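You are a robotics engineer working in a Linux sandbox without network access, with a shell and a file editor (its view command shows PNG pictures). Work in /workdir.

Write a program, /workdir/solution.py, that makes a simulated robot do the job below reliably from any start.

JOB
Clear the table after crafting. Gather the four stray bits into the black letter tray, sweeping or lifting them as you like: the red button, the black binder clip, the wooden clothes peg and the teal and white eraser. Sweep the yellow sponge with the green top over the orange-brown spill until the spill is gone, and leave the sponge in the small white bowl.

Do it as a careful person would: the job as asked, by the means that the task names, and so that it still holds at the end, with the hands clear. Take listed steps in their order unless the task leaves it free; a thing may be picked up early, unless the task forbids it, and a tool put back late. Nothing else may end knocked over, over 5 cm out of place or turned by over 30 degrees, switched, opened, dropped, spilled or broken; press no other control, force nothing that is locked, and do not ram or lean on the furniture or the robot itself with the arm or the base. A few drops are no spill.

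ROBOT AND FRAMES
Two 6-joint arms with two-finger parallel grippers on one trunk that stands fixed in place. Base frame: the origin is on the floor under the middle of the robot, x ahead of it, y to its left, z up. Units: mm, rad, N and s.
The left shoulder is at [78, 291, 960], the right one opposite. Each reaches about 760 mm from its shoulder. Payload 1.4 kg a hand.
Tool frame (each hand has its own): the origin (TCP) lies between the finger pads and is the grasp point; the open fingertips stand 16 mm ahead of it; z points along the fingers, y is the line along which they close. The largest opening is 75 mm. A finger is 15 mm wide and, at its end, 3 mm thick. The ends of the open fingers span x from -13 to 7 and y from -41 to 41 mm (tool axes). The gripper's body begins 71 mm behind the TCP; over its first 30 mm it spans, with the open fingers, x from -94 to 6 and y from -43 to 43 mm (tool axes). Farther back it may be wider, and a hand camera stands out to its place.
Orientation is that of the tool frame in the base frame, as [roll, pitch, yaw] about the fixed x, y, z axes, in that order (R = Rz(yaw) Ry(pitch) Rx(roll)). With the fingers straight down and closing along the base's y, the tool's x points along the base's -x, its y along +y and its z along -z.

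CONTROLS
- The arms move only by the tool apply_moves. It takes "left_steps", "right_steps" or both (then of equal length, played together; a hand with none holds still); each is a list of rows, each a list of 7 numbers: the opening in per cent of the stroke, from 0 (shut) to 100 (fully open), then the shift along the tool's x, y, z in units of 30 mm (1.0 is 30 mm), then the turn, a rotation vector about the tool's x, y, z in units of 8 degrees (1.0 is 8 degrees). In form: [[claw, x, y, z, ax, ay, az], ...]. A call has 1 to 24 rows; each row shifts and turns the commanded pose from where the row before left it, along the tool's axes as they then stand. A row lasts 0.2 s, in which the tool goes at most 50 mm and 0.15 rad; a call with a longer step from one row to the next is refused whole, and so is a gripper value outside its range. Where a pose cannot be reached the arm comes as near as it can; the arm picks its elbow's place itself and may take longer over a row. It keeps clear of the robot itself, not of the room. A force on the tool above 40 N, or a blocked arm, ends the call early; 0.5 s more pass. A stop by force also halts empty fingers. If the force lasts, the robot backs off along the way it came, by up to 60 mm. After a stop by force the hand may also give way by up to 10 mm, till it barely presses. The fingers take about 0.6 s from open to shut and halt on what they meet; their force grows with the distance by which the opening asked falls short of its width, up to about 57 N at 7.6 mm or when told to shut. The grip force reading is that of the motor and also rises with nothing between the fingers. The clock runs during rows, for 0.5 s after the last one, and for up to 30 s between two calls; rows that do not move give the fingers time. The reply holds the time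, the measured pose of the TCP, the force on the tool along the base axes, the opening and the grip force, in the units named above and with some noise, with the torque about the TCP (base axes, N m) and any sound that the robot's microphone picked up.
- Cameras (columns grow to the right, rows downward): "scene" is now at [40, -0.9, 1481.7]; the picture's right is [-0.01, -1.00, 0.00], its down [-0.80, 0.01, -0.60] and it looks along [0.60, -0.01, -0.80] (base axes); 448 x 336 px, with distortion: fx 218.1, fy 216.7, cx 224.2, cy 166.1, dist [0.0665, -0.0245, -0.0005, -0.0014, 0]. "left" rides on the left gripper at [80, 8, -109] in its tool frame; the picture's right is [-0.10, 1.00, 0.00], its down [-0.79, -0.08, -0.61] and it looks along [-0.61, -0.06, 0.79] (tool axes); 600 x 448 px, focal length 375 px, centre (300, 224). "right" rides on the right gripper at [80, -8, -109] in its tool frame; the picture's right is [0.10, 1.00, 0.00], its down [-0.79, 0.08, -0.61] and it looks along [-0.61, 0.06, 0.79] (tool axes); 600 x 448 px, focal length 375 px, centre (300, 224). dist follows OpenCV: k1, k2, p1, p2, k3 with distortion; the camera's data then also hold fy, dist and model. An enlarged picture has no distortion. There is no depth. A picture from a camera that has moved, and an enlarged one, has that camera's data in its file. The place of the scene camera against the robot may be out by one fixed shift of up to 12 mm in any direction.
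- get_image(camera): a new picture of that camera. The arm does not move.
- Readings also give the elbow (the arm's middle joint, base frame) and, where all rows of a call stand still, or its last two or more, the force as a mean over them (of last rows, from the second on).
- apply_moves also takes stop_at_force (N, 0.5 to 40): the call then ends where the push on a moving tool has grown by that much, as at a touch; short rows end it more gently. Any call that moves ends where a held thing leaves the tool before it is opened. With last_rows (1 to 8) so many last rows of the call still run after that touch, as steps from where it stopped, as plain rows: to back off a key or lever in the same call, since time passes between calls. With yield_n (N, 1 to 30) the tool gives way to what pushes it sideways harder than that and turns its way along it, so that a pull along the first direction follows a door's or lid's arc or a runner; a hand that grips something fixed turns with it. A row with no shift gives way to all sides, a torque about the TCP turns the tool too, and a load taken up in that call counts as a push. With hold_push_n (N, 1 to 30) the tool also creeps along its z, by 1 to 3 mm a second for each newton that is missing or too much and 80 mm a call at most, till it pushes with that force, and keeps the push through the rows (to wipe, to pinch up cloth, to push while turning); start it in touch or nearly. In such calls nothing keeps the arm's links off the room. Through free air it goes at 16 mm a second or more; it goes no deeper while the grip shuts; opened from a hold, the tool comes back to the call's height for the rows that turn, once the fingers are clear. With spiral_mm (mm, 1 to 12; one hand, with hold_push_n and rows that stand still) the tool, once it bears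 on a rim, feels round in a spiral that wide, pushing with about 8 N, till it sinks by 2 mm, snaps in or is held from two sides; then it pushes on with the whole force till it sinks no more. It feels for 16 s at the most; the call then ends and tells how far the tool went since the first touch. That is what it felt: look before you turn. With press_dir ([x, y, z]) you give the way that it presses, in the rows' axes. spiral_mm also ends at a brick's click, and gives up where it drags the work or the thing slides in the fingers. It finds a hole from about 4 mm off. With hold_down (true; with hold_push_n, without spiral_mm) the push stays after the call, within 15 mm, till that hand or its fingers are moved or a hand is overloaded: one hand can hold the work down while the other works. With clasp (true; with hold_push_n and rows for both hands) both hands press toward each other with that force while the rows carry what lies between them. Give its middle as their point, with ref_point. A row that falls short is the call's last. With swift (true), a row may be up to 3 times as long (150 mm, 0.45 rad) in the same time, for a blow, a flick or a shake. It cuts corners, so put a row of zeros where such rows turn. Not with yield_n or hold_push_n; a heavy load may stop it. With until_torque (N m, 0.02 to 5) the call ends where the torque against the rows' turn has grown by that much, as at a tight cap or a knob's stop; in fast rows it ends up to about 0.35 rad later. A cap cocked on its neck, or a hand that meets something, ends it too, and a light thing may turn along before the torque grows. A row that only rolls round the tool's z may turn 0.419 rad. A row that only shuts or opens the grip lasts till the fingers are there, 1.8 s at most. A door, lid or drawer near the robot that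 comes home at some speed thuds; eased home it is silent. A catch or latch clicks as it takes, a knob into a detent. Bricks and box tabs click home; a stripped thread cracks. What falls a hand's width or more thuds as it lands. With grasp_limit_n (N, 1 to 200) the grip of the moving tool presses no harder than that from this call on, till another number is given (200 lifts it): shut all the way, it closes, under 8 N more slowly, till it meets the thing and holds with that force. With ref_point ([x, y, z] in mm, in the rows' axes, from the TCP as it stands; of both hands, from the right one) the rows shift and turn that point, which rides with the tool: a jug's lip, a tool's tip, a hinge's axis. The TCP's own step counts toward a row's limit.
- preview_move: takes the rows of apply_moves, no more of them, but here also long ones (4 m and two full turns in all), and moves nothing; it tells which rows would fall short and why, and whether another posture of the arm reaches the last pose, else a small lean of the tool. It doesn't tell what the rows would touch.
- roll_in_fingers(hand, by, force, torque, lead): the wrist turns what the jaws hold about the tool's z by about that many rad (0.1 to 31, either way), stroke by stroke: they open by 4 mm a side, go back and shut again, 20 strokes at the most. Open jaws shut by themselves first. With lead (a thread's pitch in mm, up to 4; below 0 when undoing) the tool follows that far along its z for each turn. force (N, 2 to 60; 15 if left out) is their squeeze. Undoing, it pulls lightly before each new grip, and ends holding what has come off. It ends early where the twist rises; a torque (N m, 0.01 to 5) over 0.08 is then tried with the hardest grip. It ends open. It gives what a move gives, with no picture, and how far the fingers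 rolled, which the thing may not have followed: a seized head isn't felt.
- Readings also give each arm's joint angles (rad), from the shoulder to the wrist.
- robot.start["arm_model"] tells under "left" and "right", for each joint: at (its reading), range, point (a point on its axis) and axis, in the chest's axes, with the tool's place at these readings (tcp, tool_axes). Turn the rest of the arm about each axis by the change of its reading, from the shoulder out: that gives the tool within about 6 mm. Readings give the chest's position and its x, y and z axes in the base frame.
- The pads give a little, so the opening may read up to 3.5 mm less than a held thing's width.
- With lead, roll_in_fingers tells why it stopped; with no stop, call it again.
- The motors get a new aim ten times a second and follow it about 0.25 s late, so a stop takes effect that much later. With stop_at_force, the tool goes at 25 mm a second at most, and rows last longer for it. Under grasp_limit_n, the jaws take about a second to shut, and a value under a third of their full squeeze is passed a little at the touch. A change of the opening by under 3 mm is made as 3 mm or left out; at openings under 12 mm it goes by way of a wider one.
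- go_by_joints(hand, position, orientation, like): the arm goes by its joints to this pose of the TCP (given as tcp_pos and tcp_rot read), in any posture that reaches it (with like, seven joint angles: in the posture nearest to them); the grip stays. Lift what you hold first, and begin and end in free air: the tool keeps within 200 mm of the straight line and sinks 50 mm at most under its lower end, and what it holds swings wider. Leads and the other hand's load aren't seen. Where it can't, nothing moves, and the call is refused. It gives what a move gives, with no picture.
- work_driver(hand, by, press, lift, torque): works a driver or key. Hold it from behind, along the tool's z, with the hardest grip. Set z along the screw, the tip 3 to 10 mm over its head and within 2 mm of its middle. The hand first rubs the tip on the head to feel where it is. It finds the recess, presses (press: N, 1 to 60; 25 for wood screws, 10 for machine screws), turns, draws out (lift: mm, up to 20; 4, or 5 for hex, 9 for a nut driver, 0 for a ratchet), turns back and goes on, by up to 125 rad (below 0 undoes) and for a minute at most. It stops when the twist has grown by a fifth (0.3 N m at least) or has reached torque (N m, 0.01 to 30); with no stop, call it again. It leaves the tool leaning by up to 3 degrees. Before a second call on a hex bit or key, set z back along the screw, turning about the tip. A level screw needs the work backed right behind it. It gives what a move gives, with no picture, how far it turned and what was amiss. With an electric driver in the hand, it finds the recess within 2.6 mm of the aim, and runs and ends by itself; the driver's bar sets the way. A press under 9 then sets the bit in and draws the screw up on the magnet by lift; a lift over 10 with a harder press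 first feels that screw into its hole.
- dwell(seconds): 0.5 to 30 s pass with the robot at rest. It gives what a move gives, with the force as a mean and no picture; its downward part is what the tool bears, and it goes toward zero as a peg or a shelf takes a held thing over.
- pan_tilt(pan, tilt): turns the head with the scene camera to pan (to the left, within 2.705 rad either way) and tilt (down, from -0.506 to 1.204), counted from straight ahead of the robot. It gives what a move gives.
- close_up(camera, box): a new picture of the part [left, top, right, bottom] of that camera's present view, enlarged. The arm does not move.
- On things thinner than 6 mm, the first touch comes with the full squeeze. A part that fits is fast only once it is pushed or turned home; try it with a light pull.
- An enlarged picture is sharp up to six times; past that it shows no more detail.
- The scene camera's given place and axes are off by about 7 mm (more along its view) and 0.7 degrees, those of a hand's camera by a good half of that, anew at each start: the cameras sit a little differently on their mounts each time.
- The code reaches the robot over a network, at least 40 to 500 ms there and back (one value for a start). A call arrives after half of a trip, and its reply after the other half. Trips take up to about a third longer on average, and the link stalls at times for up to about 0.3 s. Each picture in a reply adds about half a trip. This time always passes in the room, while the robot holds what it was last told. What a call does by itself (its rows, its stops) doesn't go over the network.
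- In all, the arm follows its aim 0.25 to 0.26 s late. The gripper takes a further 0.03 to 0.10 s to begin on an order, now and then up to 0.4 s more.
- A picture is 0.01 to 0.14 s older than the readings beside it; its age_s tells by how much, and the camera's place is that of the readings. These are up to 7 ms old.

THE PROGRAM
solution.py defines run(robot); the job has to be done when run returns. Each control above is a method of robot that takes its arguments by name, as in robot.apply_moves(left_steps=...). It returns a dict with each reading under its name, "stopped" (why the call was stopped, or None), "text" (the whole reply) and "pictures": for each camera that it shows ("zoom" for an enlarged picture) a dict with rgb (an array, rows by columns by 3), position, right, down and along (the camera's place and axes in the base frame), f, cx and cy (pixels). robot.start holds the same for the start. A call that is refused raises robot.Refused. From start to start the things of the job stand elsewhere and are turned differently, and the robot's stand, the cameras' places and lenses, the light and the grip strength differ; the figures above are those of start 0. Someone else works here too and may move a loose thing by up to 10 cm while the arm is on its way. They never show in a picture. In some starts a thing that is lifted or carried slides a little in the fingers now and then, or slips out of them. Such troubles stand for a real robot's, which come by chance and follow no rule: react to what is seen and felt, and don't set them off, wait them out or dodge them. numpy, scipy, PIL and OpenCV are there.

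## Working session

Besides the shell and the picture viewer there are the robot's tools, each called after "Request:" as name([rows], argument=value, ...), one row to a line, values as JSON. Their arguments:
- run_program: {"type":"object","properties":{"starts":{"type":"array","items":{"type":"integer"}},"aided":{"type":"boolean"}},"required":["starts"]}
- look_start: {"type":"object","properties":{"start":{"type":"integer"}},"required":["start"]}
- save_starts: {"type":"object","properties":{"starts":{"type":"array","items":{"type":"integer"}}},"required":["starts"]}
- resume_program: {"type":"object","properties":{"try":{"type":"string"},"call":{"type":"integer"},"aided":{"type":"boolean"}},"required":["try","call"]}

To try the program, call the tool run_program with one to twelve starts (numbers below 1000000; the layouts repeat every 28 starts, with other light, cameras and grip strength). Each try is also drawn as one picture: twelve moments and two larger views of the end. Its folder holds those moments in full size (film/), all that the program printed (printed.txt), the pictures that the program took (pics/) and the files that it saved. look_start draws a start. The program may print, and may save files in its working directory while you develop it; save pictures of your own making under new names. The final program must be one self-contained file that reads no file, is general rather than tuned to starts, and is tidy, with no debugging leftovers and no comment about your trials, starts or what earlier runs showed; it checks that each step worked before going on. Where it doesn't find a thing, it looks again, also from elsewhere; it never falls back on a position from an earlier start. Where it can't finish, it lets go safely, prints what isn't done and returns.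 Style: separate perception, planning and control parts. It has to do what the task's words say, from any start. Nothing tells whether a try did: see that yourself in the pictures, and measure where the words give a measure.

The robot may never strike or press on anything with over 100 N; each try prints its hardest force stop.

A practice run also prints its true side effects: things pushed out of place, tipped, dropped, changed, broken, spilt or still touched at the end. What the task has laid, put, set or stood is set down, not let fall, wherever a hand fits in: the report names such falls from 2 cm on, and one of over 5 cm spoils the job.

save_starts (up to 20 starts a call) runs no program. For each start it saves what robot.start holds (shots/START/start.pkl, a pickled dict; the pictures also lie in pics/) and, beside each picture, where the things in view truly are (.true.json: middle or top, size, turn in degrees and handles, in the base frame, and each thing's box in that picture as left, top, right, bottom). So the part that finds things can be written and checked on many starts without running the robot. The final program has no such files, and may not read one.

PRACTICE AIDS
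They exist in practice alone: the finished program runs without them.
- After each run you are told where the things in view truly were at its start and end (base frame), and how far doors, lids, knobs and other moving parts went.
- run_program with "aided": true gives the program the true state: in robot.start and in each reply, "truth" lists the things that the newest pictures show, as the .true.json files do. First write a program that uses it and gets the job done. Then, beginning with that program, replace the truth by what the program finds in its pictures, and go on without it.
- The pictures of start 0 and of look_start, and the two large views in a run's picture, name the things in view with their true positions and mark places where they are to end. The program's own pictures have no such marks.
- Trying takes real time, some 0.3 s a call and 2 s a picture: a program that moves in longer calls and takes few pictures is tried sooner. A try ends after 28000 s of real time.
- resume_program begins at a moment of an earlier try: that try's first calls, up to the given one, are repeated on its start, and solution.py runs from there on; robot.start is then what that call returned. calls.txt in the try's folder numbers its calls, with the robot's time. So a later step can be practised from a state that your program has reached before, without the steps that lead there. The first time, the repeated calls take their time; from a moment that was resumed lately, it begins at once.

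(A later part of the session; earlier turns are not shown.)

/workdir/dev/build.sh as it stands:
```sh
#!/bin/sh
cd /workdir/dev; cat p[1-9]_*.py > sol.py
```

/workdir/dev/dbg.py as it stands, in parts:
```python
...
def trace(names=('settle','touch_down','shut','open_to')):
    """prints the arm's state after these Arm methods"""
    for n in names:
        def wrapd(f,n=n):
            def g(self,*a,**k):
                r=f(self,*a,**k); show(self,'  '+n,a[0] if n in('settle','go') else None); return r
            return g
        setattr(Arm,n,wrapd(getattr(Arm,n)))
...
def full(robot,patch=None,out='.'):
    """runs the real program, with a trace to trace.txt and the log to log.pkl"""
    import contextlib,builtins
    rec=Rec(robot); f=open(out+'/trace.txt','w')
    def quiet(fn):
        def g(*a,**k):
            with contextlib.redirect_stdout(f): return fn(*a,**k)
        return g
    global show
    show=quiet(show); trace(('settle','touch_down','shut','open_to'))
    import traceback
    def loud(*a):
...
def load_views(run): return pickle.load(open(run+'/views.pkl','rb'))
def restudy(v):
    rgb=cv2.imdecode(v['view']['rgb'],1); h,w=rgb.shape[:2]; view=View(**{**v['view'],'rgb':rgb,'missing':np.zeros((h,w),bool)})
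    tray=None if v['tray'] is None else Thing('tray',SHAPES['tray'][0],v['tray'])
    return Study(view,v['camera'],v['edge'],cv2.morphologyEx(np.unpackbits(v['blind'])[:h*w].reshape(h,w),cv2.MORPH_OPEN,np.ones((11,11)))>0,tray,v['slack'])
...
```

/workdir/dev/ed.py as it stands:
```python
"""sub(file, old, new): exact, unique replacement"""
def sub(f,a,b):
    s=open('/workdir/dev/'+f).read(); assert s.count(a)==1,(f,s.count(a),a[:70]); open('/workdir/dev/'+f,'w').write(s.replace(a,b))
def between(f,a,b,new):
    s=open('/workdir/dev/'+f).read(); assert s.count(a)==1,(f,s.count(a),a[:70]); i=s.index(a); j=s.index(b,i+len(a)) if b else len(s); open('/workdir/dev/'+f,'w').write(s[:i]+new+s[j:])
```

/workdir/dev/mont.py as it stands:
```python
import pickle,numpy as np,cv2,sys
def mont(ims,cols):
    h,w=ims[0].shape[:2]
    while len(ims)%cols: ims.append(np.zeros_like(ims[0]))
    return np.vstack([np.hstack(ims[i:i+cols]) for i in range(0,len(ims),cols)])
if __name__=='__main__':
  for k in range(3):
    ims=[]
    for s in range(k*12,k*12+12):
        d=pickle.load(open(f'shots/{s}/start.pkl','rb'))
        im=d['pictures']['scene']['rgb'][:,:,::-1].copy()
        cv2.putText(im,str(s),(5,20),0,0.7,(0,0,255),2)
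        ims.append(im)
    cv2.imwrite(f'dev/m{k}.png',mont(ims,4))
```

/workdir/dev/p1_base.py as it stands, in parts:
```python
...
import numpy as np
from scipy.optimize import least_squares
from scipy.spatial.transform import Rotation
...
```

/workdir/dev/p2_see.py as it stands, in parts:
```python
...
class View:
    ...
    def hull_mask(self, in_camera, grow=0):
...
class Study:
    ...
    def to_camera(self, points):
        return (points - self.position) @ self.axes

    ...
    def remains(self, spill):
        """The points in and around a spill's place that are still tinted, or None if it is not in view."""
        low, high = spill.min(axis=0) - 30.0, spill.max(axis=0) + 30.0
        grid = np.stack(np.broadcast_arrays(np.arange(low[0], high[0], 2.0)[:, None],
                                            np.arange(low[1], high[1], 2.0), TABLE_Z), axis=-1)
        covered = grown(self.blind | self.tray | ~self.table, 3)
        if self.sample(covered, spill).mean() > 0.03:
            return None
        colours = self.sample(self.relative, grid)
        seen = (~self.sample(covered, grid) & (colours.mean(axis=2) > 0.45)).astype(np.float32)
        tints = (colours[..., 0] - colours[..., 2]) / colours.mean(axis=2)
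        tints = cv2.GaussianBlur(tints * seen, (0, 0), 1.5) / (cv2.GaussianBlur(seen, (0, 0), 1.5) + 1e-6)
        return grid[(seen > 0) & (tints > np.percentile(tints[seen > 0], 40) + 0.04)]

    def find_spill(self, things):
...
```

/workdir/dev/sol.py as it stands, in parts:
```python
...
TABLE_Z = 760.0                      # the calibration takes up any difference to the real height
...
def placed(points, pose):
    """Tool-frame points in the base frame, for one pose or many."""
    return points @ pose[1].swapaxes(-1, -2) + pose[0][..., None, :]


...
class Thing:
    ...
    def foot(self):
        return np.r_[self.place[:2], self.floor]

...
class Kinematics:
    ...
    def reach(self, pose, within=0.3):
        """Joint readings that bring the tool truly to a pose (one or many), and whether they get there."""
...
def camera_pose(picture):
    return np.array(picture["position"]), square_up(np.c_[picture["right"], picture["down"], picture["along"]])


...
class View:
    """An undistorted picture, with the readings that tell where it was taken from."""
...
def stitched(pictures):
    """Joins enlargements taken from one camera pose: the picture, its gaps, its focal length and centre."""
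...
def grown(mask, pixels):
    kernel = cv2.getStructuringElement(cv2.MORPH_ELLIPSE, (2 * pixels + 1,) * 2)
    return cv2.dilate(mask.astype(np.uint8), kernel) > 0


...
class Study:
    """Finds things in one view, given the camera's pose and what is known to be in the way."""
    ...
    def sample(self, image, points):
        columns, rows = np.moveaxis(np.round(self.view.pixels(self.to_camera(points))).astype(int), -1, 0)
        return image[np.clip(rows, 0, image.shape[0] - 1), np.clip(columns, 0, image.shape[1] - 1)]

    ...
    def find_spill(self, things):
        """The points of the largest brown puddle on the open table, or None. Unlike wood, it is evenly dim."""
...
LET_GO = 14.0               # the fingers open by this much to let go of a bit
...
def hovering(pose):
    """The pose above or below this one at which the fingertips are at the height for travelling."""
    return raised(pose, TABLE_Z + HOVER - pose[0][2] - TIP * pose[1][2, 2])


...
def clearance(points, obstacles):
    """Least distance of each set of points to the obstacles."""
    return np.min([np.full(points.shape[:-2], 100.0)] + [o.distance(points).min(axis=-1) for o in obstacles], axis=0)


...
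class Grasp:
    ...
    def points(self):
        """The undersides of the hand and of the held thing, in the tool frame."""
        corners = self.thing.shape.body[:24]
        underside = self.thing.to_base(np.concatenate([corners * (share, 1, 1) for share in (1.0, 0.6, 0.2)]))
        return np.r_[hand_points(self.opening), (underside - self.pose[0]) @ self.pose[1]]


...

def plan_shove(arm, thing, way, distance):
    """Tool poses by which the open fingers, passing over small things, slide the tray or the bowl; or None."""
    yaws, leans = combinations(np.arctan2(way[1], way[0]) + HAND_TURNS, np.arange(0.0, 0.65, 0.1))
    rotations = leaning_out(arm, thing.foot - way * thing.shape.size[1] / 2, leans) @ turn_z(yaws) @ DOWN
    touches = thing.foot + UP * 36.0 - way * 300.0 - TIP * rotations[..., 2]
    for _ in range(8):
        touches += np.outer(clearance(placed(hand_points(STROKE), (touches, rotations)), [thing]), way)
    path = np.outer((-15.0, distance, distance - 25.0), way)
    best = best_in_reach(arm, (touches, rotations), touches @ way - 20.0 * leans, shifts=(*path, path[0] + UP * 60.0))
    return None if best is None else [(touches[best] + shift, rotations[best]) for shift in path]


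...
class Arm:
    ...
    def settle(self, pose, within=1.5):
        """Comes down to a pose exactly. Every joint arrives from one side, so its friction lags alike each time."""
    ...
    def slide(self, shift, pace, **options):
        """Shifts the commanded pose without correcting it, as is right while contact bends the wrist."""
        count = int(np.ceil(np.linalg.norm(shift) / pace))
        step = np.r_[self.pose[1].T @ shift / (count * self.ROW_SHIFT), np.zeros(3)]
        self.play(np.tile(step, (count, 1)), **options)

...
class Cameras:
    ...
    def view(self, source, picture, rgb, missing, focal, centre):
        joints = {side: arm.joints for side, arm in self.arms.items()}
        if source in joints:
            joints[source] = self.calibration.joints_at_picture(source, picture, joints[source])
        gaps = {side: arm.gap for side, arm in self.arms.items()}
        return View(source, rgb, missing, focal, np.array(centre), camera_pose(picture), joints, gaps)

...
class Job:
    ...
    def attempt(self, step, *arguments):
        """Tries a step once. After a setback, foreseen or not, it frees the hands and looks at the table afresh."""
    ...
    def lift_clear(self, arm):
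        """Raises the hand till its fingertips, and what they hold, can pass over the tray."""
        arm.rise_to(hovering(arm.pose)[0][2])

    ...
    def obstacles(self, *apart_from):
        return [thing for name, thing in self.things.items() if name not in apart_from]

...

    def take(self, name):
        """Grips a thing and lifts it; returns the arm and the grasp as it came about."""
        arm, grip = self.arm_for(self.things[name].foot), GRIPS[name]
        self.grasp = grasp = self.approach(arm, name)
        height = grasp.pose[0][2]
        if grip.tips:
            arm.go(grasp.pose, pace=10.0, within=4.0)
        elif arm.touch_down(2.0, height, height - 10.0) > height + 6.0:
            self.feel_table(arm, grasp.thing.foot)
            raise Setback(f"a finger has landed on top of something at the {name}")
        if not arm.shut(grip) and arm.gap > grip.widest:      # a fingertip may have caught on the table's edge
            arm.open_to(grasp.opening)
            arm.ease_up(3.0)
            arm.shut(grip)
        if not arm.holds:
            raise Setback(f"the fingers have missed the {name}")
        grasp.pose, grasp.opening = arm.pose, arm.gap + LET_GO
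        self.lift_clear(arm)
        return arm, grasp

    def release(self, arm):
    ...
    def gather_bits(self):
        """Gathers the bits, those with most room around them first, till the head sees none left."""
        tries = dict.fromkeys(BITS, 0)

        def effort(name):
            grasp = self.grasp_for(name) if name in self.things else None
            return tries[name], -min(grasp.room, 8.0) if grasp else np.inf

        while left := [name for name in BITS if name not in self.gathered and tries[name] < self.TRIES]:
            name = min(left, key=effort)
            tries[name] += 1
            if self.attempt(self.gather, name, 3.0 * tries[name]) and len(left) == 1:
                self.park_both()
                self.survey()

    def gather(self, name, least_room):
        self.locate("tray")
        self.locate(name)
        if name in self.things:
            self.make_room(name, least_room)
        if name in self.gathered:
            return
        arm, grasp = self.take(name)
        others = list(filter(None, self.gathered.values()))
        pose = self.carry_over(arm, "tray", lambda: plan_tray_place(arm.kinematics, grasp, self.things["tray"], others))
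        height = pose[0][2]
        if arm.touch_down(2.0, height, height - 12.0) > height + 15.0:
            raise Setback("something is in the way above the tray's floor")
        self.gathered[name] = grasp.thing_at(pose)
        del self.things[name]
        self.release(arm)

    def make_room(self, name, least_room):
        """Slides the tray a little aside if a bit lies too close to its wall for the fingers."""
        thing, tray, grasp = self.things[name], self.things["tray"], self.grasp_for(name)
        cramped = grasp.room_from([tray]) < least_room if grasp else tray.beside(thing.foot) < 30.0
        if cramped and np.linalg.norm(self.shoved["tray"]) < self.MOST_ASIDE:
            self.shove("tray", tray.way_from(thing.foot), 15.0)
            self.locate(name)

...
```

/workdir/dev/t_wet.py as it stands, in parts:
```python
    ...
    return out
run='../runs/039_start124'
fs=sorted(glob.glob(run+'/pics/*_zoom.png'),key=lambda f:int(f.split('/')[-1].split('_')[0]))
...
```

View /workdir/dev/v.png

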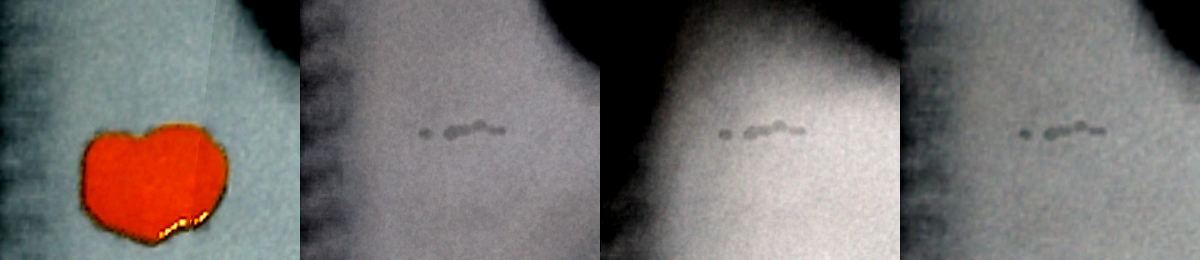

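```bash
cd /workdir/dev; cat > t_damp.py <<'E'
from dbg import *
import glob,re
from mont import mont
from scipy.ndimage import median_filter, gaussian_filter
def damp(st,spill):
    low,high=spill.min(0)-30,spill.max(0)+30
    grid=np.stack(np.broadcast_arrays(np.arange(low[0],high[0],2.)[:,None],np.arange(low[1],high[1],2.),TABLE_Z),-1)
    light=st.sample(cv2.GaussianBlur(st.light,(0,0),2.0),grid)
    c=light/median_filter(light,9)
    inside=np.zeros(c.shape,bool); ij=np.round((spill[:,:2]-low[:2])/2).astype(int); inside[ij[:,0],ij[:,1]]=True
    return c,grown(inside,3),light
ims=[]
for run in [r for a in sys.argv[1:] for r in sorted(glob.glob('../runs/'+a+'*'))]:
    try: V=load_views(run); tr=open(run+'/trace.txt').read()
    except Exception: continue
    ks=[(int(k),int(n)) for k,n in re.findall(r'\[(\d+)\] check_spill \[\]\n(?:.*\n)*?\s+left (\d+)',tr)]
    sc=[v for v in V.values() if v['view']['source']=='scene' and v['tray'] is not None]
    spill=None
    for v in sc[:6]:
        spill=restudy(v).find_spill([])
        if spill is not None: break
    for k,n in ks:
        v=next(v for v in sc if v['k']>k); st=restudy(v); c,ins,light=damp(st,spill)
        print(run[8:],k,'left',n,'f',round(st.view.focal),'min in %.3f'%c[ins].min(),'all %.3f'%c.min(),'n<.98',(c[ins]<.98).sum(),'sd %.4f'%c[ins].std())
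        im=cv2.resize(np.clip(128+(c-1)*2000,0,255).astype(np.uint8),(130,130)); im=np.dstack([im]*3); cv2.putText(im,run[8:11]+'/'+run.split('start')[1]+':'+str(n),(2,12),0,.4,(0,0,255),1); ims.append(im)
cv2.imwrite('v.png',mont(ims,10))
E
ls ../runs | awk -F_ '{print $1}' | uniq -c | tail -14 | tr '\n' ' '; python3 t_damp.py 030 031 032 033 036 037
```

```text
      8 026      12 027       6 028       3 029       3 030       2 031      10 032       1 033       2 034       5 035      12 036      12 037      12 038      12 039 030_start12 218 left 0 f 1425 min in 0.979 all 0.855 n<.98 1 sd 0.0050
030_start24 196 left 0 f 1438 min in 0.986 all 0.969 n<.98 0 sd 0.0052
030_start9 190 left 0 f 1465 min in 0.980 all 0.968 n<.98 1 sd 0.0051
032_start0 309 left 0 f 1432 min in 0.977 all 0.969 n<.98 2 sd 0.0054
032_start14 288 left 0 f 1378 min in 0.978 all 0.968 n<.98 2 sd 0.0056
032_start15 302 left 0 f 1445 min in 0.985 all 0.972 n<.98 0 sd 0.0048
032_start16 278 left 0 f 1388 min in 0.981 all 0.968 n<.98 0 sd 0.0052
032_start17 285 left 0 f 1502 min in 0.981 all 0.960 n<.98 0 sd 0.0055
032_start2 286 left 0 f 1502 min in 0.983 all 0.981 n<.98 0 sd 0.0053
032_start21 289 left 0 f 1387 min in 0.984 all 0.941 n<.98 0 sd 0.0044
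032_start22 302 left 0 f 1457 min in 0.982 all 0.979 n<.98 0 sd 0.0054
032_start25 286 left 0 f 1436 min in 0.982 all 0.971 n<.98 0 sd 0.0051
032_start26 293 left 0 f 1350 min in 0.978 all 0.237 n<.98 3 sd 0.0047
036_start29 297 left 0 f 1446 min in 0.968 all 0.400 n<.98 16 sd 0.0078
036_start31 303 left 0 f 1425 min in 0.980 all 0.969 n<.98 0 sd 0.0057
036_start32 286 left 0 f 1464 min in 0.982 all 0.944 n<.98 0 sd 0.0067
036_start33 294 left 0 f 1410 min in 0.985 all 0.948 n<.98 0 sd 0.0045
036_start34 284 left 0 f 1424 min in 0.980 all 0.253 n<.98 0 sd 0.0047
036_start35 322 left 0 f 1486 min in 0.987 all 0.982 n<.98 0 sd 0.0045
036_start36 297 left 0 f 1421 min in 0.984 all 0.965 n<.98 0 sd 0.0047
036_start37 277 left 0 f 1445 min in 0.982 all 0.969 n<.98 0 sd 0.0049
036_start38 278 left 0 f 1462 min in 0.974 all 0.966 n<.98 3 sd 0.0055
036_start39 297 left 0 f 1392 min in 0.977 all 0.968 n<.98 3 sd 0.0067
036_start43 305 left 0 f 1487 min in 0.980 all 0.240 n<.98 1 sd 0.0060
036_start47 310 left 0 f 1439 min in 0.983 all 0.970 n<.98 0 sd 0.0051
037_start40 298 left 0 f 1416 min in 0.982 all 0.967 n<.98 0 sd 0.0054
037_start41 287 left 0 f 1441 min in 0.986 all 0.268 n<.98 0 sd 0.0038
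037_start44 332 left 99 f 1365 min in 0.841 all 0.841 n<.98 39 sd 0.0147
037_start44 407 left 0 f 1365 min in 0.985 all 0.959 n<.98 0 sd 0.0038
037_start45 299 left 28 f 1502 min in 0.941 all 0.832 n<.98 16 sd 0.0055
037_start45 372 left 0 f 1502 min in 0.991 all 0.959 n<.98 0 sd 0.0033
037_start46 292 left 0 f 1390 min in 0.985 all 0.957 n<.98 0 sd 0.0048
037_start48 310 left 0 f 1423 min in 0.985 all 0.976 n<.98 0 sd 0.0042
037_start49 295 left 0 f 1401 min in 0.985 all 0.975 n<.98 0 sd 0.0037
037_start51 295 left 0 f 1470 min in 0.985 all 0.976 n<.98 0 sd 0.0041
037_start52 299 left 0 f 1443 min in 0.984 all 0.942 n<.98 0 sd 0.0048
037_start53 296 left 0 f 1415 min in 0.984 all 0.975 n<.98 0 sd 0.0041
037_start54 321 left 0 f 1360 min in 0.979 all 0.259 n<.98 2 sd 0.0035
037_start55 294 left 0 f 1386 min in 0.977 all 0.965 n<.98 3 sd 0.0057
```

View /workdir/dev/v.png

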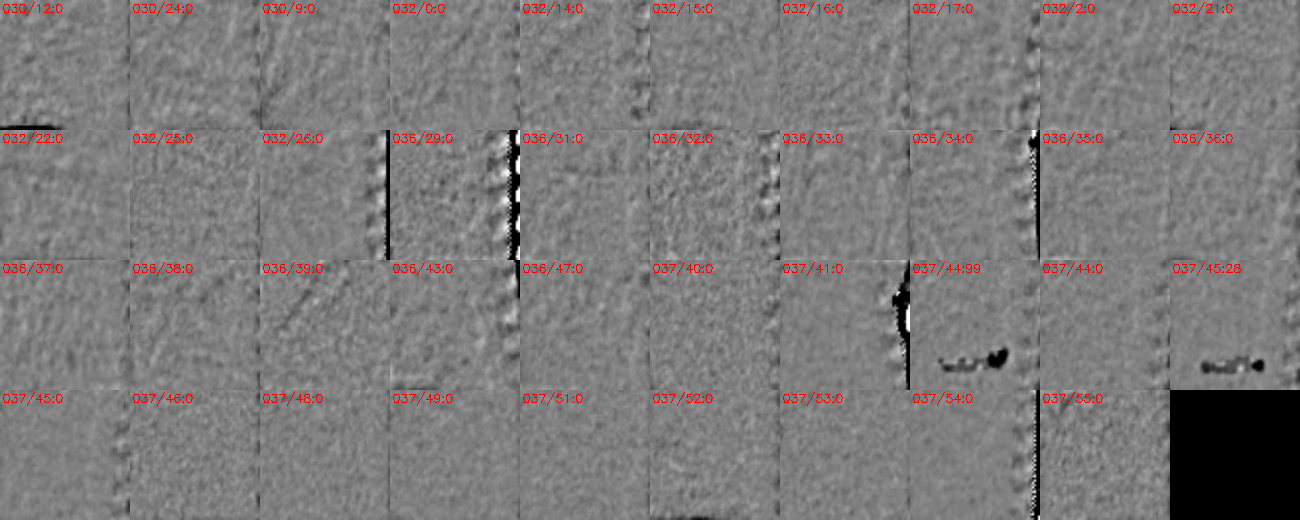

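```bash
cd /workdir/dev; cat > t_damp2.py <<'E'
from dbg import *
import glob,re,json
from scipy.ndimage import median_filter
def score(st,spill):
    low,high=spill.min(0)-30,spill.max(0)+30
    grid=np.stack(np.broadcast_arrays(np.arange(low[0],high[0],2.)[:,None],np.arange(low[1],high[1],2.),TABLE_Z),-1)
    out=[]
    for sig,win in ((2.0,9),(3.0,9),(3.0,11)):
        light=st.sample(cv2.GaussianBlur(st.light,(0,0),sig),grid)
        c=light/median_filter(light,win)
        inside=np.zeros(c.shape,bool); ij=np.round((spill[:,:2]-low[:2])/2).astype(int); inside[ij[:,0],ij[:,1]]=True
        m=(c<.98)&grown(inside,2)
        n,lab,s,_=cv2.connectedComponentsWithStats(m.astype(np.uint8))
        out.append((int(m.sum()),int(s[1:,4].max()) if n>1 else 0,int(((c<.975)&grown(inside,2)).sum())))
    return out
def pic(f):
    c=json.load(open(f[:-3]+'json')); c['rgb']=cv2.imread(f)[...,::-1].copy(); return c
def study(ps):
    v=View('scene',*stitched(ps),camera_pose(ps[0]),{},{})
    return Study(v,v.read_pose,345,np.zeros(v.rgb.shape[:2],bool),None,.02)
for run in sorted(glob.glob('../runs/03[89]*')):
    fs=sorted(glob.glob(run+'/pics/*_zoom.png'),key=lambda f:int(f.split('/')[-1].split('_')[0]))
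    st=study([pic(f) for f in fs[:3]]); st.table=(st.ground[...,0]>320)&(st.ground[...,0]<600)&(st.ground[...,1]<0)&(st.ground[...,1]>-400)
    spill=st.find_spill([])
    if spill is None: print(run,'none'); continue
    for f in fs:
        if json.load(open(f[:-3]+'json'))['f']>1250: print(run[8:],score(study([pic(f)]),spill))
for run in [r for a in sys.argv[1:] for r in sorted(glob.glob('../runs/'+a+'*'))]:
    try: V=load_views(run); tr=open(run+'/trace.txt').read()
    except Exception: continue
    ks=[(int(k),int(n)) for k,n in re.findall(r'\[(\d+)\] check_spill \[\]\n(?:.*\n)*?\s+left (\d+)',tr)]
    for v in [v for v in V.values() if v['view']['source']=='scene' and v['tray'] is not None][:6]:
        spill=restudy(v).find_spill([])
        if spill is not None: break
    for k,n in ks:
        v=next(v for v in V.values() if v['k']>k); s=score(restudy(v),spill)
        if s[0][0]: print(run[8:],n,s)
E
python3 t_damp2.py 030 032 036 037
```

```text
038_start112 [(0, 0, 0), (0, 0, 0), (0, 0, 0)]
038_start113 [(4, 4, 2), (2, 2, 0), (4, 4, 1)]
038_start114 [(0, 0, 0), (0, 0, 0), (0, 0, 0)]
038_start115 [(0, 0, 0), (0, 0, 0), (0, 0, 0)]
038_start116 [(2, 2, 0), (0, 0, 0), (2, 2, 0)]
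038_start117 [(0, 0, 0), (0, 0, 0), (0, 0, 0)]
038_start118 [(0, 0, 0), (0, 0, 0), (0, 0, 0)]
038_start119 [(0, 0, 0), (0, 0, 0), (0, 0, 0)]
038_start120 [(0, 0, 0), (0, 0, 0), (0, 0, 0)]
038_start121 [(0, 0, 0), (0, 0, 0), (0, 0, 0)]
038_start122 [(0, 0, 0), (0, 0, 0), (0, 0, 0)]
038_start123 [(0, 0, 0), (0, 0, 0), (0, 0, 0)]
039_start124 [(44, 38, 39), (41, 35, 28), (43, 37, 32)]
039_start125 [(0, 0, 0), (0, 0, 0), (0, 0, 0)]
039_start126 [(0, 0, 0), (0, 0, 0), (0, 0, 0)]
039_start127 [(0, 0, 0), (0, 0, 0), (0, 0, 0)]
039_start128 [(0, 0, 0), (0, 0, 0), (0, 0, 0)]
039_start129 [(0, 0, 0), (0, 0, 0), (0, 0, 0)]
039_start130 [(0, 0, 0), (0, 0, 0), (0, 0, 0)]
039_start131 [(0, 0, 0), (0, 0, 0), (0, 0, 0)]
039_start132 [(0, 0, 0), (0, 0, 0), (0, 0, 0)]
039_start133 [(0, 0, 0), (0, 0, 0), (0, 0, 0)]
039_start134 [(0, 0, 0), (0, 0, 0), (0, 0, 0)]
039_start135 [(0, 0, 0), (0, 0, 0), (0, 0, 0)]
032_start0 0 [(2, 2, 0), (0, 0, 0), (1, 1, 0)]
032_start14 0 [(2, 2, 0), (0, 0, 0), (0, 0, 0)]
036_start29 0 [(13, 5, 6), (5, 4, 1), (9, 6, 4)]
036_start38 0 [(3, 3, 1), (0, 0, 0), (3, 3, 0)]
037_start44 99 [(24, 21, 23), (23, 20, 19), (26, 23, 24)]
037_start45 28 [(7, 7, 3), (2, 2, 0), (6, 6, 2)]
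037_start54 0 [(1, 1, 0), (0, 0, 0), (0, 0, 0)]
037_start55 0 [(2, 2, 0), (0, 0, 0), (0, 0, 0)]
```

```bash
cd /workdir/dev; python3 - <<'E'
from ed import *
sub('p2_see.py','''that are still tinted, or None if it is not in view."""''','''that are tinted or damp, or None if it is not in view."""''')
sub('p2_see.py','''        return grid[(seen > 0) & (tints > np.percentile(tints[seen > 0], 40) + 0.04)]
''','''        tinted = tints > np.percentile(tints[seen > 0], 40) + 0.04
        return grid[(seen > 0) & (tinted | self.damp(grid, spill))]

    def damp(self, grid, spill):
        """Which points of a grid lie in a spill's last traces: these have no colour, but are a little dark."""
        light = self.sample(cv2.GaussianBlur(self.light, (0, 0), 3.0), grid)
        wetted = self.sample(self.view.hull_mask(self.to_camera(spill), grow=6), grid)
        dark = wetted & (light < 0.978 * median_filter(light, 9))
        return dark & (dark.sum() >= 8)
''')
sub('p1_base.py','from scipy.optimize import','from scipy.ndimage import median_filter\nfrom scipy.optimize import')
E
sh build.sh; sed -e 's/^def score(st,spill):/def score(st,spill):\n    r=st.remains(spill); return [(None if r is None else len(r),)]/' t_damp2.py > t_damp3.py; python3 t_damp3.py 030 032 036 037 | grep -v '(0,)'; sed -n 70,175p ../runs/038_start115/calls.txt | cut -c1-110 | awk '{printf "%s | ",$0} END{print ""}' | cut -c1-3500; ls ../runs/038_start115/pics | grep left.png | sort -n | tr '\n' ' '
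```

```text
039_start124 [(36,)]
037_start44 99 [(101,)]
037_start45 28 [(28,)]
70 121.7 s apply_moves | 71 126.1 s apply_moves | 72 126.2 s close_up | 73 126.3 s close_up | 74 126.5 s close_up | 75 127.6 s close_up | 76 127.7 s close_up | 77 127.8 s close_up | 78 135.6 s apply_moves | 79 136.5 s apply_moves | 80 136.6 s get_image | 81 139.7 s apply_moves | 82 141.5 s apply_moves | 83 141.6 s get_image | 84 143.2 s apply_moves | 85 144.6 s apply_moves | 86 146.0 s apply_moves | 87 148.2 s apply_moves | 88 149.2 s apply_moves | 89 151.2 s apply_moves | 90 152.2 s apply_moves | 91 154.4 s apply_moves | 92 155.2 s apply_moves | 93 155.2 s close_up | 94 160.9 s apply_moves | 95 162.7 s apply_moves | 96 164.1 s apply_moves | 97 165.5 s apply_moves | 98 166.3 s apply_moves | 99 167.1 s apply_moves | 100 167.9 s apply_moves | 101 168.7 s apply_moves | 102 169.5 s apply_moves | 103 170.3 s apply_moves | 104 171.2 s apply_moves | 105 173.2 s apply_moves | 106 174.1 s apply_moves | 107 181.8 s apply_moves | 108 182.8 s apply_moves | 109 182.9 s get_image | 110 185.4 s apply_moves | 111 187.0 s apply_moves | 112 187.1 s get_image | 113 189.8 s apply_moves | 114 191.6 s apply_moves | 115 193.2 s apply_moves | 116 194.6 s apply_moves | 117 196.0 s apply_moves | 118 197.8 s apply_moves | 119 198.6 s apply_moves | 120 200.6 s apply_moves | 121 201.4 s apply_moves | 122 202.4 s apply_moves | 123 202.5 s get_image | 124 208.2 s apply_moves | 125 209.9 s apply_moves | 126 211.3 s apply_moves | 127 212.7 s apply_moves | 128 215.0 s apply_moves | 129 216.0 s apply_moves | 130 220.4 s apply_moves | 131 220.4 s close_up | 132 220.6 s close_up | 133 220.7 s close_up | 134 227.5 s apply_moves | 135 229.9 s apply_moves | 136 230.0 s get_image | 137 233.3 s apply_moves | 138 235.1 s apply_moves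 | 139 237.1 s apply_moves | 140 237.2 s get_image | 141 239.4 s apply_moves | 142 240.8 s apply_moves | 143 242.1 s apply_moves | 144 244.7 s apply_moves | 145 245.7 s apply_moves | 146 247.7 s apply_moves | 147 248.8 s apply_moves | 148 251.5 s apply_moves | 149 252.3 s apply_moves | 150 252.4 s close_up | 151 258.2 s apply_moves | 152 259.8 s apply_moves | 153 261.2 s apply_moves | 154 262.0 s apply_moves | 155 263.0 s apply_moves | 156 263.8 s apply_moves | 157 264.6 s apply_moves | 158 265.4 s apply_moves | 159 266.1 s apply_moves | 160 267.1 s apply_moves | 161 268.9 s apply_moves | 162 269.7 s apply_moves | 163 275.3 s apply_moves | 164 276.2 s apply_moves | 165 276.3 s get_image | 166 278.2 s apply_moves | 167 279.0 s apply_moves | 168 279.1 s get_image | 169 281.0 s apply_moves | 170 281.9 s apply_moves | 171 284.5 s apply_moves | 172 286.7 s apply_moves | 173 286.8 s get_image | 174 288.6 s apply_moves | 175 289.9 s apply_moves | 
000_left.png 012_left.png 016_left.png 019_left.png 022_left.png 026_left.png 030_left.png 034_left.png 100_left.png 103_left.png 134_left.png 137_left.png 150_left.png 165_left.png 169_left.png 197_left.png 200_left.png 205_left.png 234_left.png 237_left.png 256_left.png 263_left.png 275_left.png 289_left.png 294_left.png 
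```

```bash
cd /workdir/dev; python3 - <<'E'
import cv2,numpy as np
from mont import mont
ims=[]
for k in (134,137,150,197,200,205,234,237,256,263,289,294):
    im=cv2.resize(cv2.imread(f'../runs/038_start115/pics/{k:03d}_left.png'),(360,269),interpolation=cv2.INTER_AREA); cv2.putText(im,str(k),(4,18),0,.6,(0,255,255),2); ims.append(im)
cv2.imwrite('v.png',mont(ims,4))
E
```

```text
(no output)
```

View /workdir/dev/v.png

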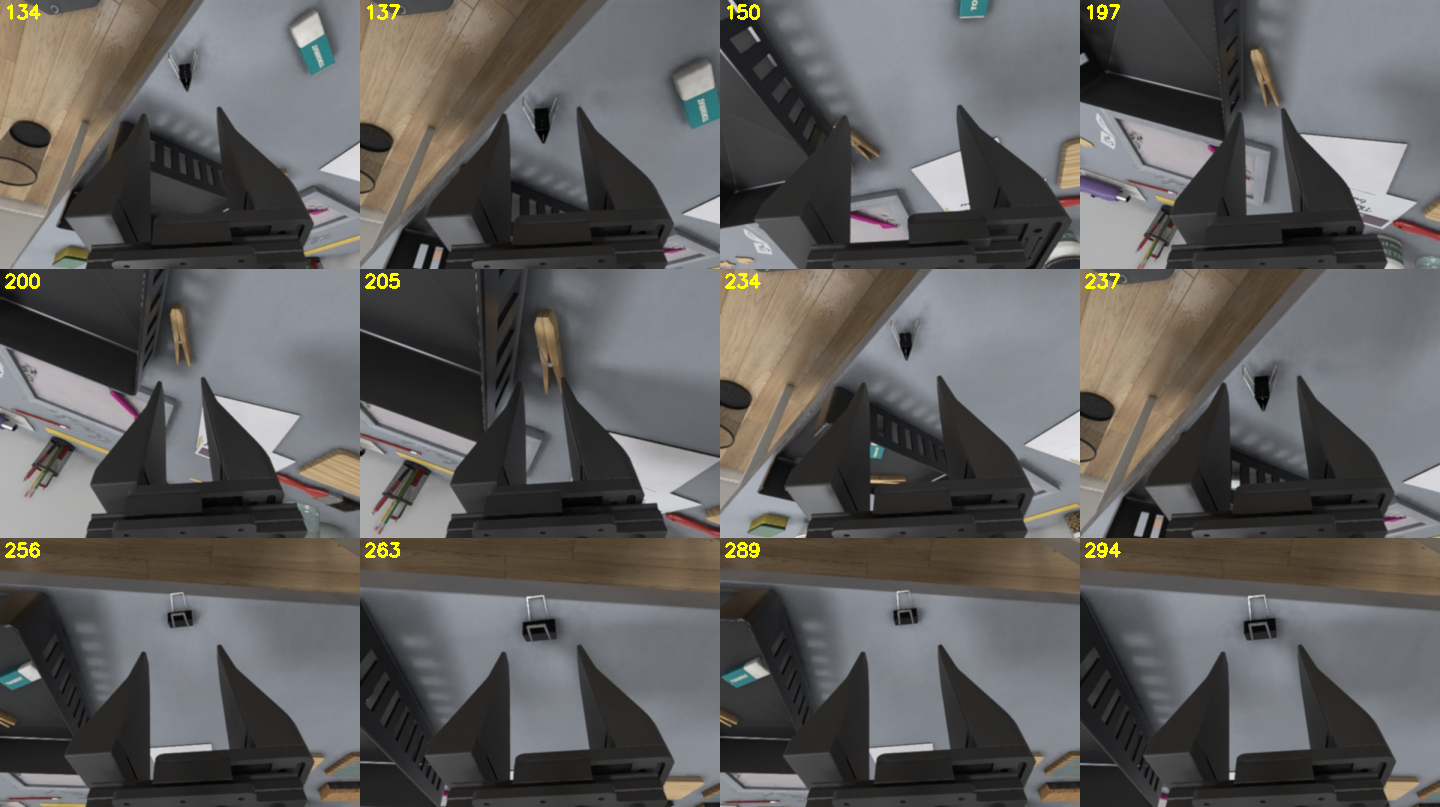

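```bash
cd /workdir; cp solution.py dev/final_v1.py; cp dev/driver_solution.py solution.py; cat solution.py
```

```text
import sys; sys.path.insert(0,'/workdir/dev'); import dbg
def run(robot): dbg.full(robot)
```

Request:
resume_program(try="038_start115", call=0, aided=true)

```text
refused: call: 1 to 392 in that try
```

Request:
save_starts(starts=[115])

```text
shots/115: start.pkl, pics/000_scene.true.json, pics/000_right.true.json, pics/000_left.true.json
```

```bash
cd /workdir; cat > solution.py <<'E'
import sys,pickle; sys.path.insert(0,'/workdir/dev'); import dbg
class Again:
    def __init__(s,r):
        s._r=r; s.Refused=r.Refused; s.first=r.start; s.start={**pickle.load(open('/workdir/shots/115/start.pkl','rb'))}; s.n=0
    def __getattr__(s,n):
        def f(**kw):
            s.n+=1
            return s.first if s.n==1 else getattr(s._r,n)(**kw)
        return f
def run(robot): dbg.full(Again(robot))
E
head -3 runs/038_start115/calls.txt
```

```text
1 1.3 s pan_tilt
2 1.4 s get_image
3 3.2 s apply_moves
```

Request:
resume_program(try="038_start115", call=1, aided=true)

```text
start 115: the program ran to its end; ended at 492 s after 302 calls; force stops 0; side effects: none; picture: runs/041_start115/film.png
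truly, at the start (base frame, mm): button middle [488.0, 140.0, 762.0], turned 65.0 degrees; letter tray middle [490.0, 0.0, 792.0], turned -90.0 degrees; binder clip middle [356.0, 204.0, 772.0], turned -46.0 degrees; clothes peg middle [583.0, 138.0, 765.0], turned -160.0 degrees; eraser middle [447.0, 297.0, 766.0], turned 166.0 degrees; sponge middle [454.0, -443.0, 776.0]; small bowl middle [574.0, -391.0, 783.0], turned -165.0 degrees; binder clip jaw middle [368.0, 207.0, 772.0], turned to -0.0 degrees (shut 0.0, open 40.0)
truly, at the end (base frame, mm): letter tray middle [490.0, 0.0, 792.0], turned -90.0 degrees; clothes peg middle [509.0, -43.0, 769.0], turned -161.0 degrees; eraser middle [441.0, 58.0, 770.0], turned 135.0 degrees; sponge middle [581.0, -394.0, 809.0]; small bowl middle [574.0, -391.0, 783.0], turned -165.0 degrees
truly, parts that move: binder clip jaw turns from 0 (shut) to 40 (open) degrees: -0 at the start, -0 to 10.5 on the way, -0 at the end; clothes peg jaw turns from 0 (shut) to 22 (open) degrees: -0 at the start, -0 to 1.8 on the way, -0 at the end; glue gun switch slides from 0 (shut) to 8 (open) mm: 0 at the start, 0 to 0 on the way, 0 at the end; loaded glue stick slides from 0 (shut) to 50 (open) mm: 0 at the start, 0 to 0 on the way, 0 at the end; glue gun trigger slides from 0 (shut) to 12 (open) mm: -0 at the start, -0 to -0 on the way, -0 at the end
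```

```bash
cd /workdir; sed -n 20,50p runs/041_start115/trace.txt | cut -c1-150; cat > solution.py <<'E'
import numpy as np
from scipy.spatial.transform import Rotation
def run(robot):
    def sh(r): print(r['clock'],r['left_tcp_pos'],r['left_tcp_rot'],r['left_contact_force'],r['left_torque'],r['left_finger_gap'],r['left_joint angles'],[(t['centre']) for t in r.get('truth') or [] if t['name'] in('binder clip','letter tray')])
    r=robot.start; sh(r)
    d=[float(x) for x in -Rotation.from_euler('xyz',r['left_tcp_rot']).as_matrix()[2]]
    for _ in range(4):
        r=robot.apply_moves(left_steps=[[64,0,0,0,0,0,0]]*4,hold_push_n=2.0,press_dir=d); sh(r)
    robot.get_image(camera='left'); robot.close_up(camera='scene',box=[130,130,260,227])
E
```

```text
  settle t=138.2 tipz 14.1 err(tool) [ 0.4 -0.9 -0.2] rot [ 0.1  0.1 -0. ] F [0.3, -0.4, 1.1] gap 40.0 grip 0.1 
  touch_down t=142.6 tipz 0.6  F [0.7, 0.7, 5.1] gap 40.0 grip 0.3 
  shut t=145.8 tipz -0.4  F [-4.5, 0.7, 4.2] gap 20.6 grip 16.0 
  touch_down t=170.4 tipz 5.7  F [-1.3, 2.0, 5.3] gap 20.6 grip 16.3 
  open_to t=176.2 tipz 6.1  F [-1.8, 1.1, 0.7] gap 34.5 grip 0.0 
[104] gather ['clip']
[104] make_room ['clip']
  open_to t=186.6 tipz 97.5  F [2.5, -1.4, 0.0] gap 47.6 grip 0.1 
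  settle t=190.8 tipz 34.4 err(tool) [0.7 0.3 0.5] rot [-0.1 -0.1 -0.1] F [0.0, 1.0, 2.1] gap 47.6 grip 0.1 
  touch_down t=199.2 tipz 4.3  F [-1.9, 0.6, 5.1] gap 47.6 grip 0.2 
  shut t=202.7 tipz 4.5  F [-1.6, 0.4, 5.9] gap 23.2 grip 8.2 
  touch_down t=218.4 tipz 5.4  F [-0.6, 1.3, 4.9] gap 23.2 grip 7.9 
  open_to t=224.2 tipz 6.8  F [-3.8, 2.9, 0.2] gap 37.1 grip 0.0 
[135] gather ['peg']
[135] make_room ['peg']
  open_to t=232.1 tipz 97.2  F [3.7, -0.5, -0.9] gap 28.4 grip 0.1 
  settle t=239.6 tipz 19.4 err(tool) [0.1 0.2 0.6] rot [0. 0. 0.] F [-6.4, 1.7, 2.1] gap 25.5 grip 0.0 
  touch_down t=244.2 tipz -2.4  F [-2.3, 1.1, 4.7] gap 25.5 grip 0.1 
  shut t=246.8 tipz -1.8  F [-7.4, 1.4, 2.3] gap 14.5 grip 13.1 
  touch_down t=262.5 tipz 6.0  F [-0.3, 1.4, 5.5] gap 13.3 grip 14.3 
  open_to t=268.2 tipz 4.7  F [-4.9, 3.6, -0.4] gap 27.3 grip 0.1 
[165] gather ['eraser']
[165] make_room ['eraser']
  open_to t=276.4 tipz 98.8  F [3.1, 0.5, 0.0] gap 46.1 grip 0.0 
  settle t=281.4 tipz 21.1 err(tool) [ 0.3 -0.6  0.8] rot [ 0.2  0.2 -0.2] F [-5.6, -0.1, 2.3] gap 46.1 grip 0.0 
  touch_down t=286.2 tipz 1.5  F [-1.1, 0.1, 4.1] gap 46.1 grip 0.0 
  shut t=289.7 tipz 1.6  F [2.5, 0.6, 4.7] gap 21.5 grip 16.7 
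  touch_down t=306.3 tipz 5.1  F [0.7, -0.9, 5.3] gap 21.5 grip 16.6 
  open_to t=312.0 tipz 6.1  F [1.0, -1.1, 1.4] gap 35.4 grip 0.0 
[195] survey []
      {'tray': [494.0, 5.0], 'bowl': [582.0, -387.0], 'sponge': [462.0, -439.0]} in tray ['button', 'clip', 'peg', 'eraser'] False
```

Request:
resume_program(try="038_start115", call=114, aided=true)

```text
start 115: the program ran to its end; ended at 198 s after 6 calls; force stops 0; side effects: none; picture: runs/042_start115/film.png
truly, at the start (base frame, mm): button middle [488.0, 140.0, 762.0], turned 65.0 degrees; letter tray middle [490.0, 0.0, 792.0], turned -90.0 degrees; binder clip middle [356.0, 204.0, 772.0], turned -46.0 degrees; clothes peg middle [583.0, 138.0, 765.0], turned -160.0 degrees; eraser middle [447.0, 297.0, 766.0], turned 166.0 degrees; sponge middle [454.0, -443.0, 776.0]; small bowl middle [574.0, -391.0, 783.0], turned -165.0 degrees; binder clip jaw middle [368.0, 207.0, 772.0], turned to -0.0 degrees (shut 0.0, open 40.0)
truly, at the end (base frame, mm): button middle [456.0, -40.0, 766.0], turned 49.0 degrees; letter tray middle [490.0, 0.0, 792.0], turned -90.0 degrees; binder clip middle [356.0, 204.0, 772.0], turned -46.0 degrees; clothes peg middle [583.0, 138.0, 765.0], turned -160.0 degrees; eraser middle [447.0, 297.0, 766.0], turned 166.0 degrees; sponge middle [454.0, -443.0, 776.0]; small bowl middle [574.0, -391.0, 783.0], turned -165.0 degrees; binder clip jaw middle [368.0, 207.0, 772.0], turned to -0.0 degrees (shut 0.0, open 40.0); clothes peg jaw middle [581.0, 128.0, 765.0], turned to -0.0 degrees (shut 0.0, open 22.0); white backing board middle [733.0, 268.0, 761.0], turned -77.0 degrees; spent backing paper middle [762.0, 234.0, 763.0], its own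 corners [[734.0, 248.0, 763.0], [732.0, 222.0, 763.0], [790.0, 224.0, 763.0], [792.0, 240.0, 763.0]], 100% lying open; burnisher middle [769.0, 78.0, 772.0], turned -140.0 degrees; bare wood plaque middle [710.0, 470.0, 766.0], turned -87.0 degrees
truly, parts that move: binder clip jaw turns from 0 (shut) to 40 (open) degrees: -0 at the start, -0 to -0 on the way, -0 at the end; clothes peg jaw turns from 0 (shut) to 22 (open) degrees: -0 at the start, -0 to -0 on the way, -0 at the end; loaded glue stick slides from 0 (shut) to 50 (open) mm: 0 at the start, 0 to 0 on the way, 0 at the end
191.6 [348.4, 219.1, 783.2] [3.122, 0.15, 2.412] [-0.1, 0.7, 2.3] [0.0, 0.05, -0.03] 47.6 [0.309, 0.401, 0.0, 2.178, 0.415, 1.527, -0.415] [[490.0, 0.0, 792.0], [356.0, 204.0, 772.0]]
193.2 [348.6, 218.8, 777.4] [3.122, 0.15, 2.412] [0.4, -0.4, 2.8] [-0.01, 0.05, -0.04] 47.6 [0.309, 0.419, 0.0, 2.185, 0.393, 1.527, -0.415] [[490.0, 0.0, 792.0], [356.0, 204.0, 772.0]]
194.6 [348.5, 218.9, 776.0] [3.122, 0.15, 2.412] [-0.5, 1.0, 4.3] [0.05, 0.05, -0.03] 47.6 [0.311, 0.422, 0.0, 2.187, 0.387, 1.527, -0.414] [[490.0, 0.0, 792.0], [356.0, 204.0, 772.0]]
196.0 [348.6, 219.0, 775.9] [3.121, 0.15, 2.414] [-1.2, 1.4, 4.4] [0.06, -0.02, -0.04] 47.6 [0.311, 0.422, 0.0, 2.187, 0.386, 1.529, -0.414] [[490.0, 0.0, 792.0], [356.0, 204.0, 772.0]]
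197.3 [348.6, 219.1, 775.9] [3.121, 0.15, 2.414] [-1.0, 0.1, 5.3] [0.06, -0.02, -0.04] 47.6 [0.309, 0.424, 0.0, 2.187, 0.386, 1.529, -0.414] [[490.0, 0.0, 792.0], [356.0, 204.0, 772.0]]
```

```bash
cd /workdir; python3 - <<'E'
import glob,re,numpy as np
v=[]
for f in sorted(glob.glob('runs/0[34]*/trace.txt')):
    t=open(f).read()
    for m in re.finditer(r"gather \['(\w+)'\]\n(?:(?!gather).*\n)*?  settle.*\n  touch_down t=\S+ tipz (\S+)",t):
        v.append((float(m[2]),m[1],f[5:16]))
z=np.array([x[0] for x in v]); print(len(z),z.mean(),z.std(),np.percentile(z,[0,2,10,50,90,98,100])); print(sorted(v)[-8:],sorted(v)[:5])
E
cat dev/t_over.py
```

```text
145 0.5324137931034483 1.507035581055859 [-2.8   -2.312 -1.36   0.5    2.4    3.772  5.1  ]
[(3.1, 'clip', '037_start54'), (3.4, 'eraser', '036_start36'), (3.6, 'clip', '036_start31'), (3.7, 'clip', '036_start35'), (3.7, 'peg', '037_start44'), (4.3, 'clip', '041_start11'), (4.9, 'clip', '036_start35'), (5.1, 'clip', '036_start36')] [(-2.8, 'clip', '037_start48'), (-2.7, 'eraser', '036_start35'), (-2.4, 'peg', '041_start11'), (-2.3, 'eraser', '037_start48'), (-2.3, 'peg', '037_start48')]
"""how far over the table's edge are held things carried?"""
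from dbg import *
import glob
for run in [r for a in sys.argv[1:] for r in sorted(glob.glob('../runs/'+a+'*'))]:
    L=pickle.load(open(run+'/log.pkl','rb')); edge=list(load_views(run).values())[-1]['edge']; out=[]
    for i,e in enumerate(L):
        r=e[2]
        for s in SIDES:
            if s+'_steps' in e[1] and e[1][s+'_steps'][0][0]<33 and r[s+'_grip_force']>2.5 and r[s+'_finger_gap']>3 and r[s+'_tcp_pos'][0]<edge+25: out.append((i,s[0],round(r[s+'_tcp_pos'][0]-edge),round(r[s+'_tcp_pos'][2]-760)))
    print(run[8:],out)
```

```bash
cd /workdir/dev; python3 - <<'E'
from ed import *
sub('p3_plan.py','''def plan_shove(arm, thing, way, distance):''','''def plan_lift(arm, grasp, obstacles, table_edge):
    """The shift that lifts a gripped thing. It leads away from the table's edge, in case the thing slips."""
    position, rotation = grasp.pose
    rise = hovering(grasp.pose)[0] - position
    inward = np.clip(table_edge + 90.0 - grasp.thing.foot[0], 0.0, 70.0)
    for shift in rise + np.outer((1.0, 0.6, 0.3), (inward, 0.0, 0.0)):
        way = position + np.outer(np.linspace(0.0, 1.0, 12), shift)
        rooms = clearance(placed(grasp.points(), (way, rotation)), obstacles)
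        if rooms.min() >= min(rooms[0], 12.0) and arm.reach((way[-1], rotation))[1]:
            return shift
    return rise


def plan_shove(arm, thing, way, distance):''')
sub('p5_job.py','''    def take(self, name):
        """Grips a thing and lifts it; returns the arm and the grasp as it came about."""''','''    def take(self, name, leeway=0.0):
        """Grips a thing and lifts it; returns the arm and the grasp as it came about.

        The fingertips may come to rest `leeway` above the height at which the table is expected.
        """''')
sub('p5_job.py','> height + 6.0:','> height + leeway:')
sub('p5_job.py','''arm.gap + LET_GO
        self.lift_clear(arm)
        return''','''arm.gap + LET_GO
        arm.slide(plan_lift(arm.kinematics, grasp, self.obstacles(name), self.observer.table_edge), 15.0)
        self.lift_clear(arm)
        return''')
sub('p5_job.py','self.attempt(self.gather, name, 3.0 * tries[name])','self.attempt(self.gather, name, tries[name])')
sub('p5_job.py','''    def gather(self, name, least_room):
''','''    def gather(self, name, tries):
        """Puts one bit in the tray. The more tries it takes, the more room and leeway the fingers are given."""
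''')
sub('p5_job.py','self.make_room(name, least_room)\n        if name','self.make_room(name, 3.0 * tries)\n        if name')
sub('p5_job.py','''        arm, grasp = self.take(name)
''','''        arm, grasp = self.take(name, leeway=4.0 + 3.0 * tries)
''')
E
sh build.sh; awk 'length>120' sol.py; cat t_plan2.py | head -40
```

```text
"""sponge plans with things moved at random"""
from dbg import *
import json,sys
rng=np.random.default_rng(1)
for n in map(int,sys.argv[1:]):
    start=pickle.load(open(f'../shots/{n}/start.pkl','rb')); T={}
    for c in ('scene','left','right'):
        for t in json.load(open(f'../shots/{n}/pics/000_{c}.true.json'))['things']:
            for k,v in TRUE_NAMES.items():
                if t['name']==v: T[k]=Thing(k,SHAPES[k][0],np.r_[t['centre'][:2],np.radians(t.get('yaw',0)+(90 if k=='tray' else 0))])
    if not {'sponge','bowl','tray'}<=set(T): continue
    A=Kinematics(start,'right'); out=[]; edge=T['tray'].foot[0]-150
    for rep in range(3):
        T['sponge'].place[2]=rng.uniform(0,3.14)
        a=np.linspace(0,6.28,40); st=T['tray'].foot+[-35,-190,0]+np.c_[31*np.cos(a),38*np.sin(a),0*a]
        g=plan_grasp(A,T['sponge'],[t for o,t in T.items() if o!='sponge'],edge,None,sponge_goals(A,st,T['bowl']))
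        b=replace(T['bowl'],place=T['bowl'].place+heading(rng.uniform(-1.5,1.5))*(0,60,100)[rep])
        p=g and plan_bowl_place(A,g,b,[T['tray']]); s=g and plan_aside(A,g,edge)
        out.append('NO' if g is None else f"d{np.linalg.norm(b.foot[:2]-A.points[0,:2]):.0f} "+('NOBOWL' if p is None else f"t{np.degrees(np.arccos(min(1,(p[1]@g.pose[1].T)[2,2]))):.0f} s{np.degrees(np.arcsin(abs((p[1]@g.pose[1].T@heading(g.thing.yaw))[2]))):.0f} h{np.degrees(np.arccos(-p[1][2,2])):.0f} r{np.maximum(b.distance(placed(hand_points(75),p)),b.distance(placed(hand_points(75),p),from_inside=True)).min():.0f} z{placed(hand_points(75),p)[:,2].min()-760:.0f}")+(' NOASIDE' if s is None else ""))
    print(n,' | '.join(out),flush=True)
```

```bash
cd /workdir; cp dev/driver_solution.py solution.py
```

```text
(no output)
```

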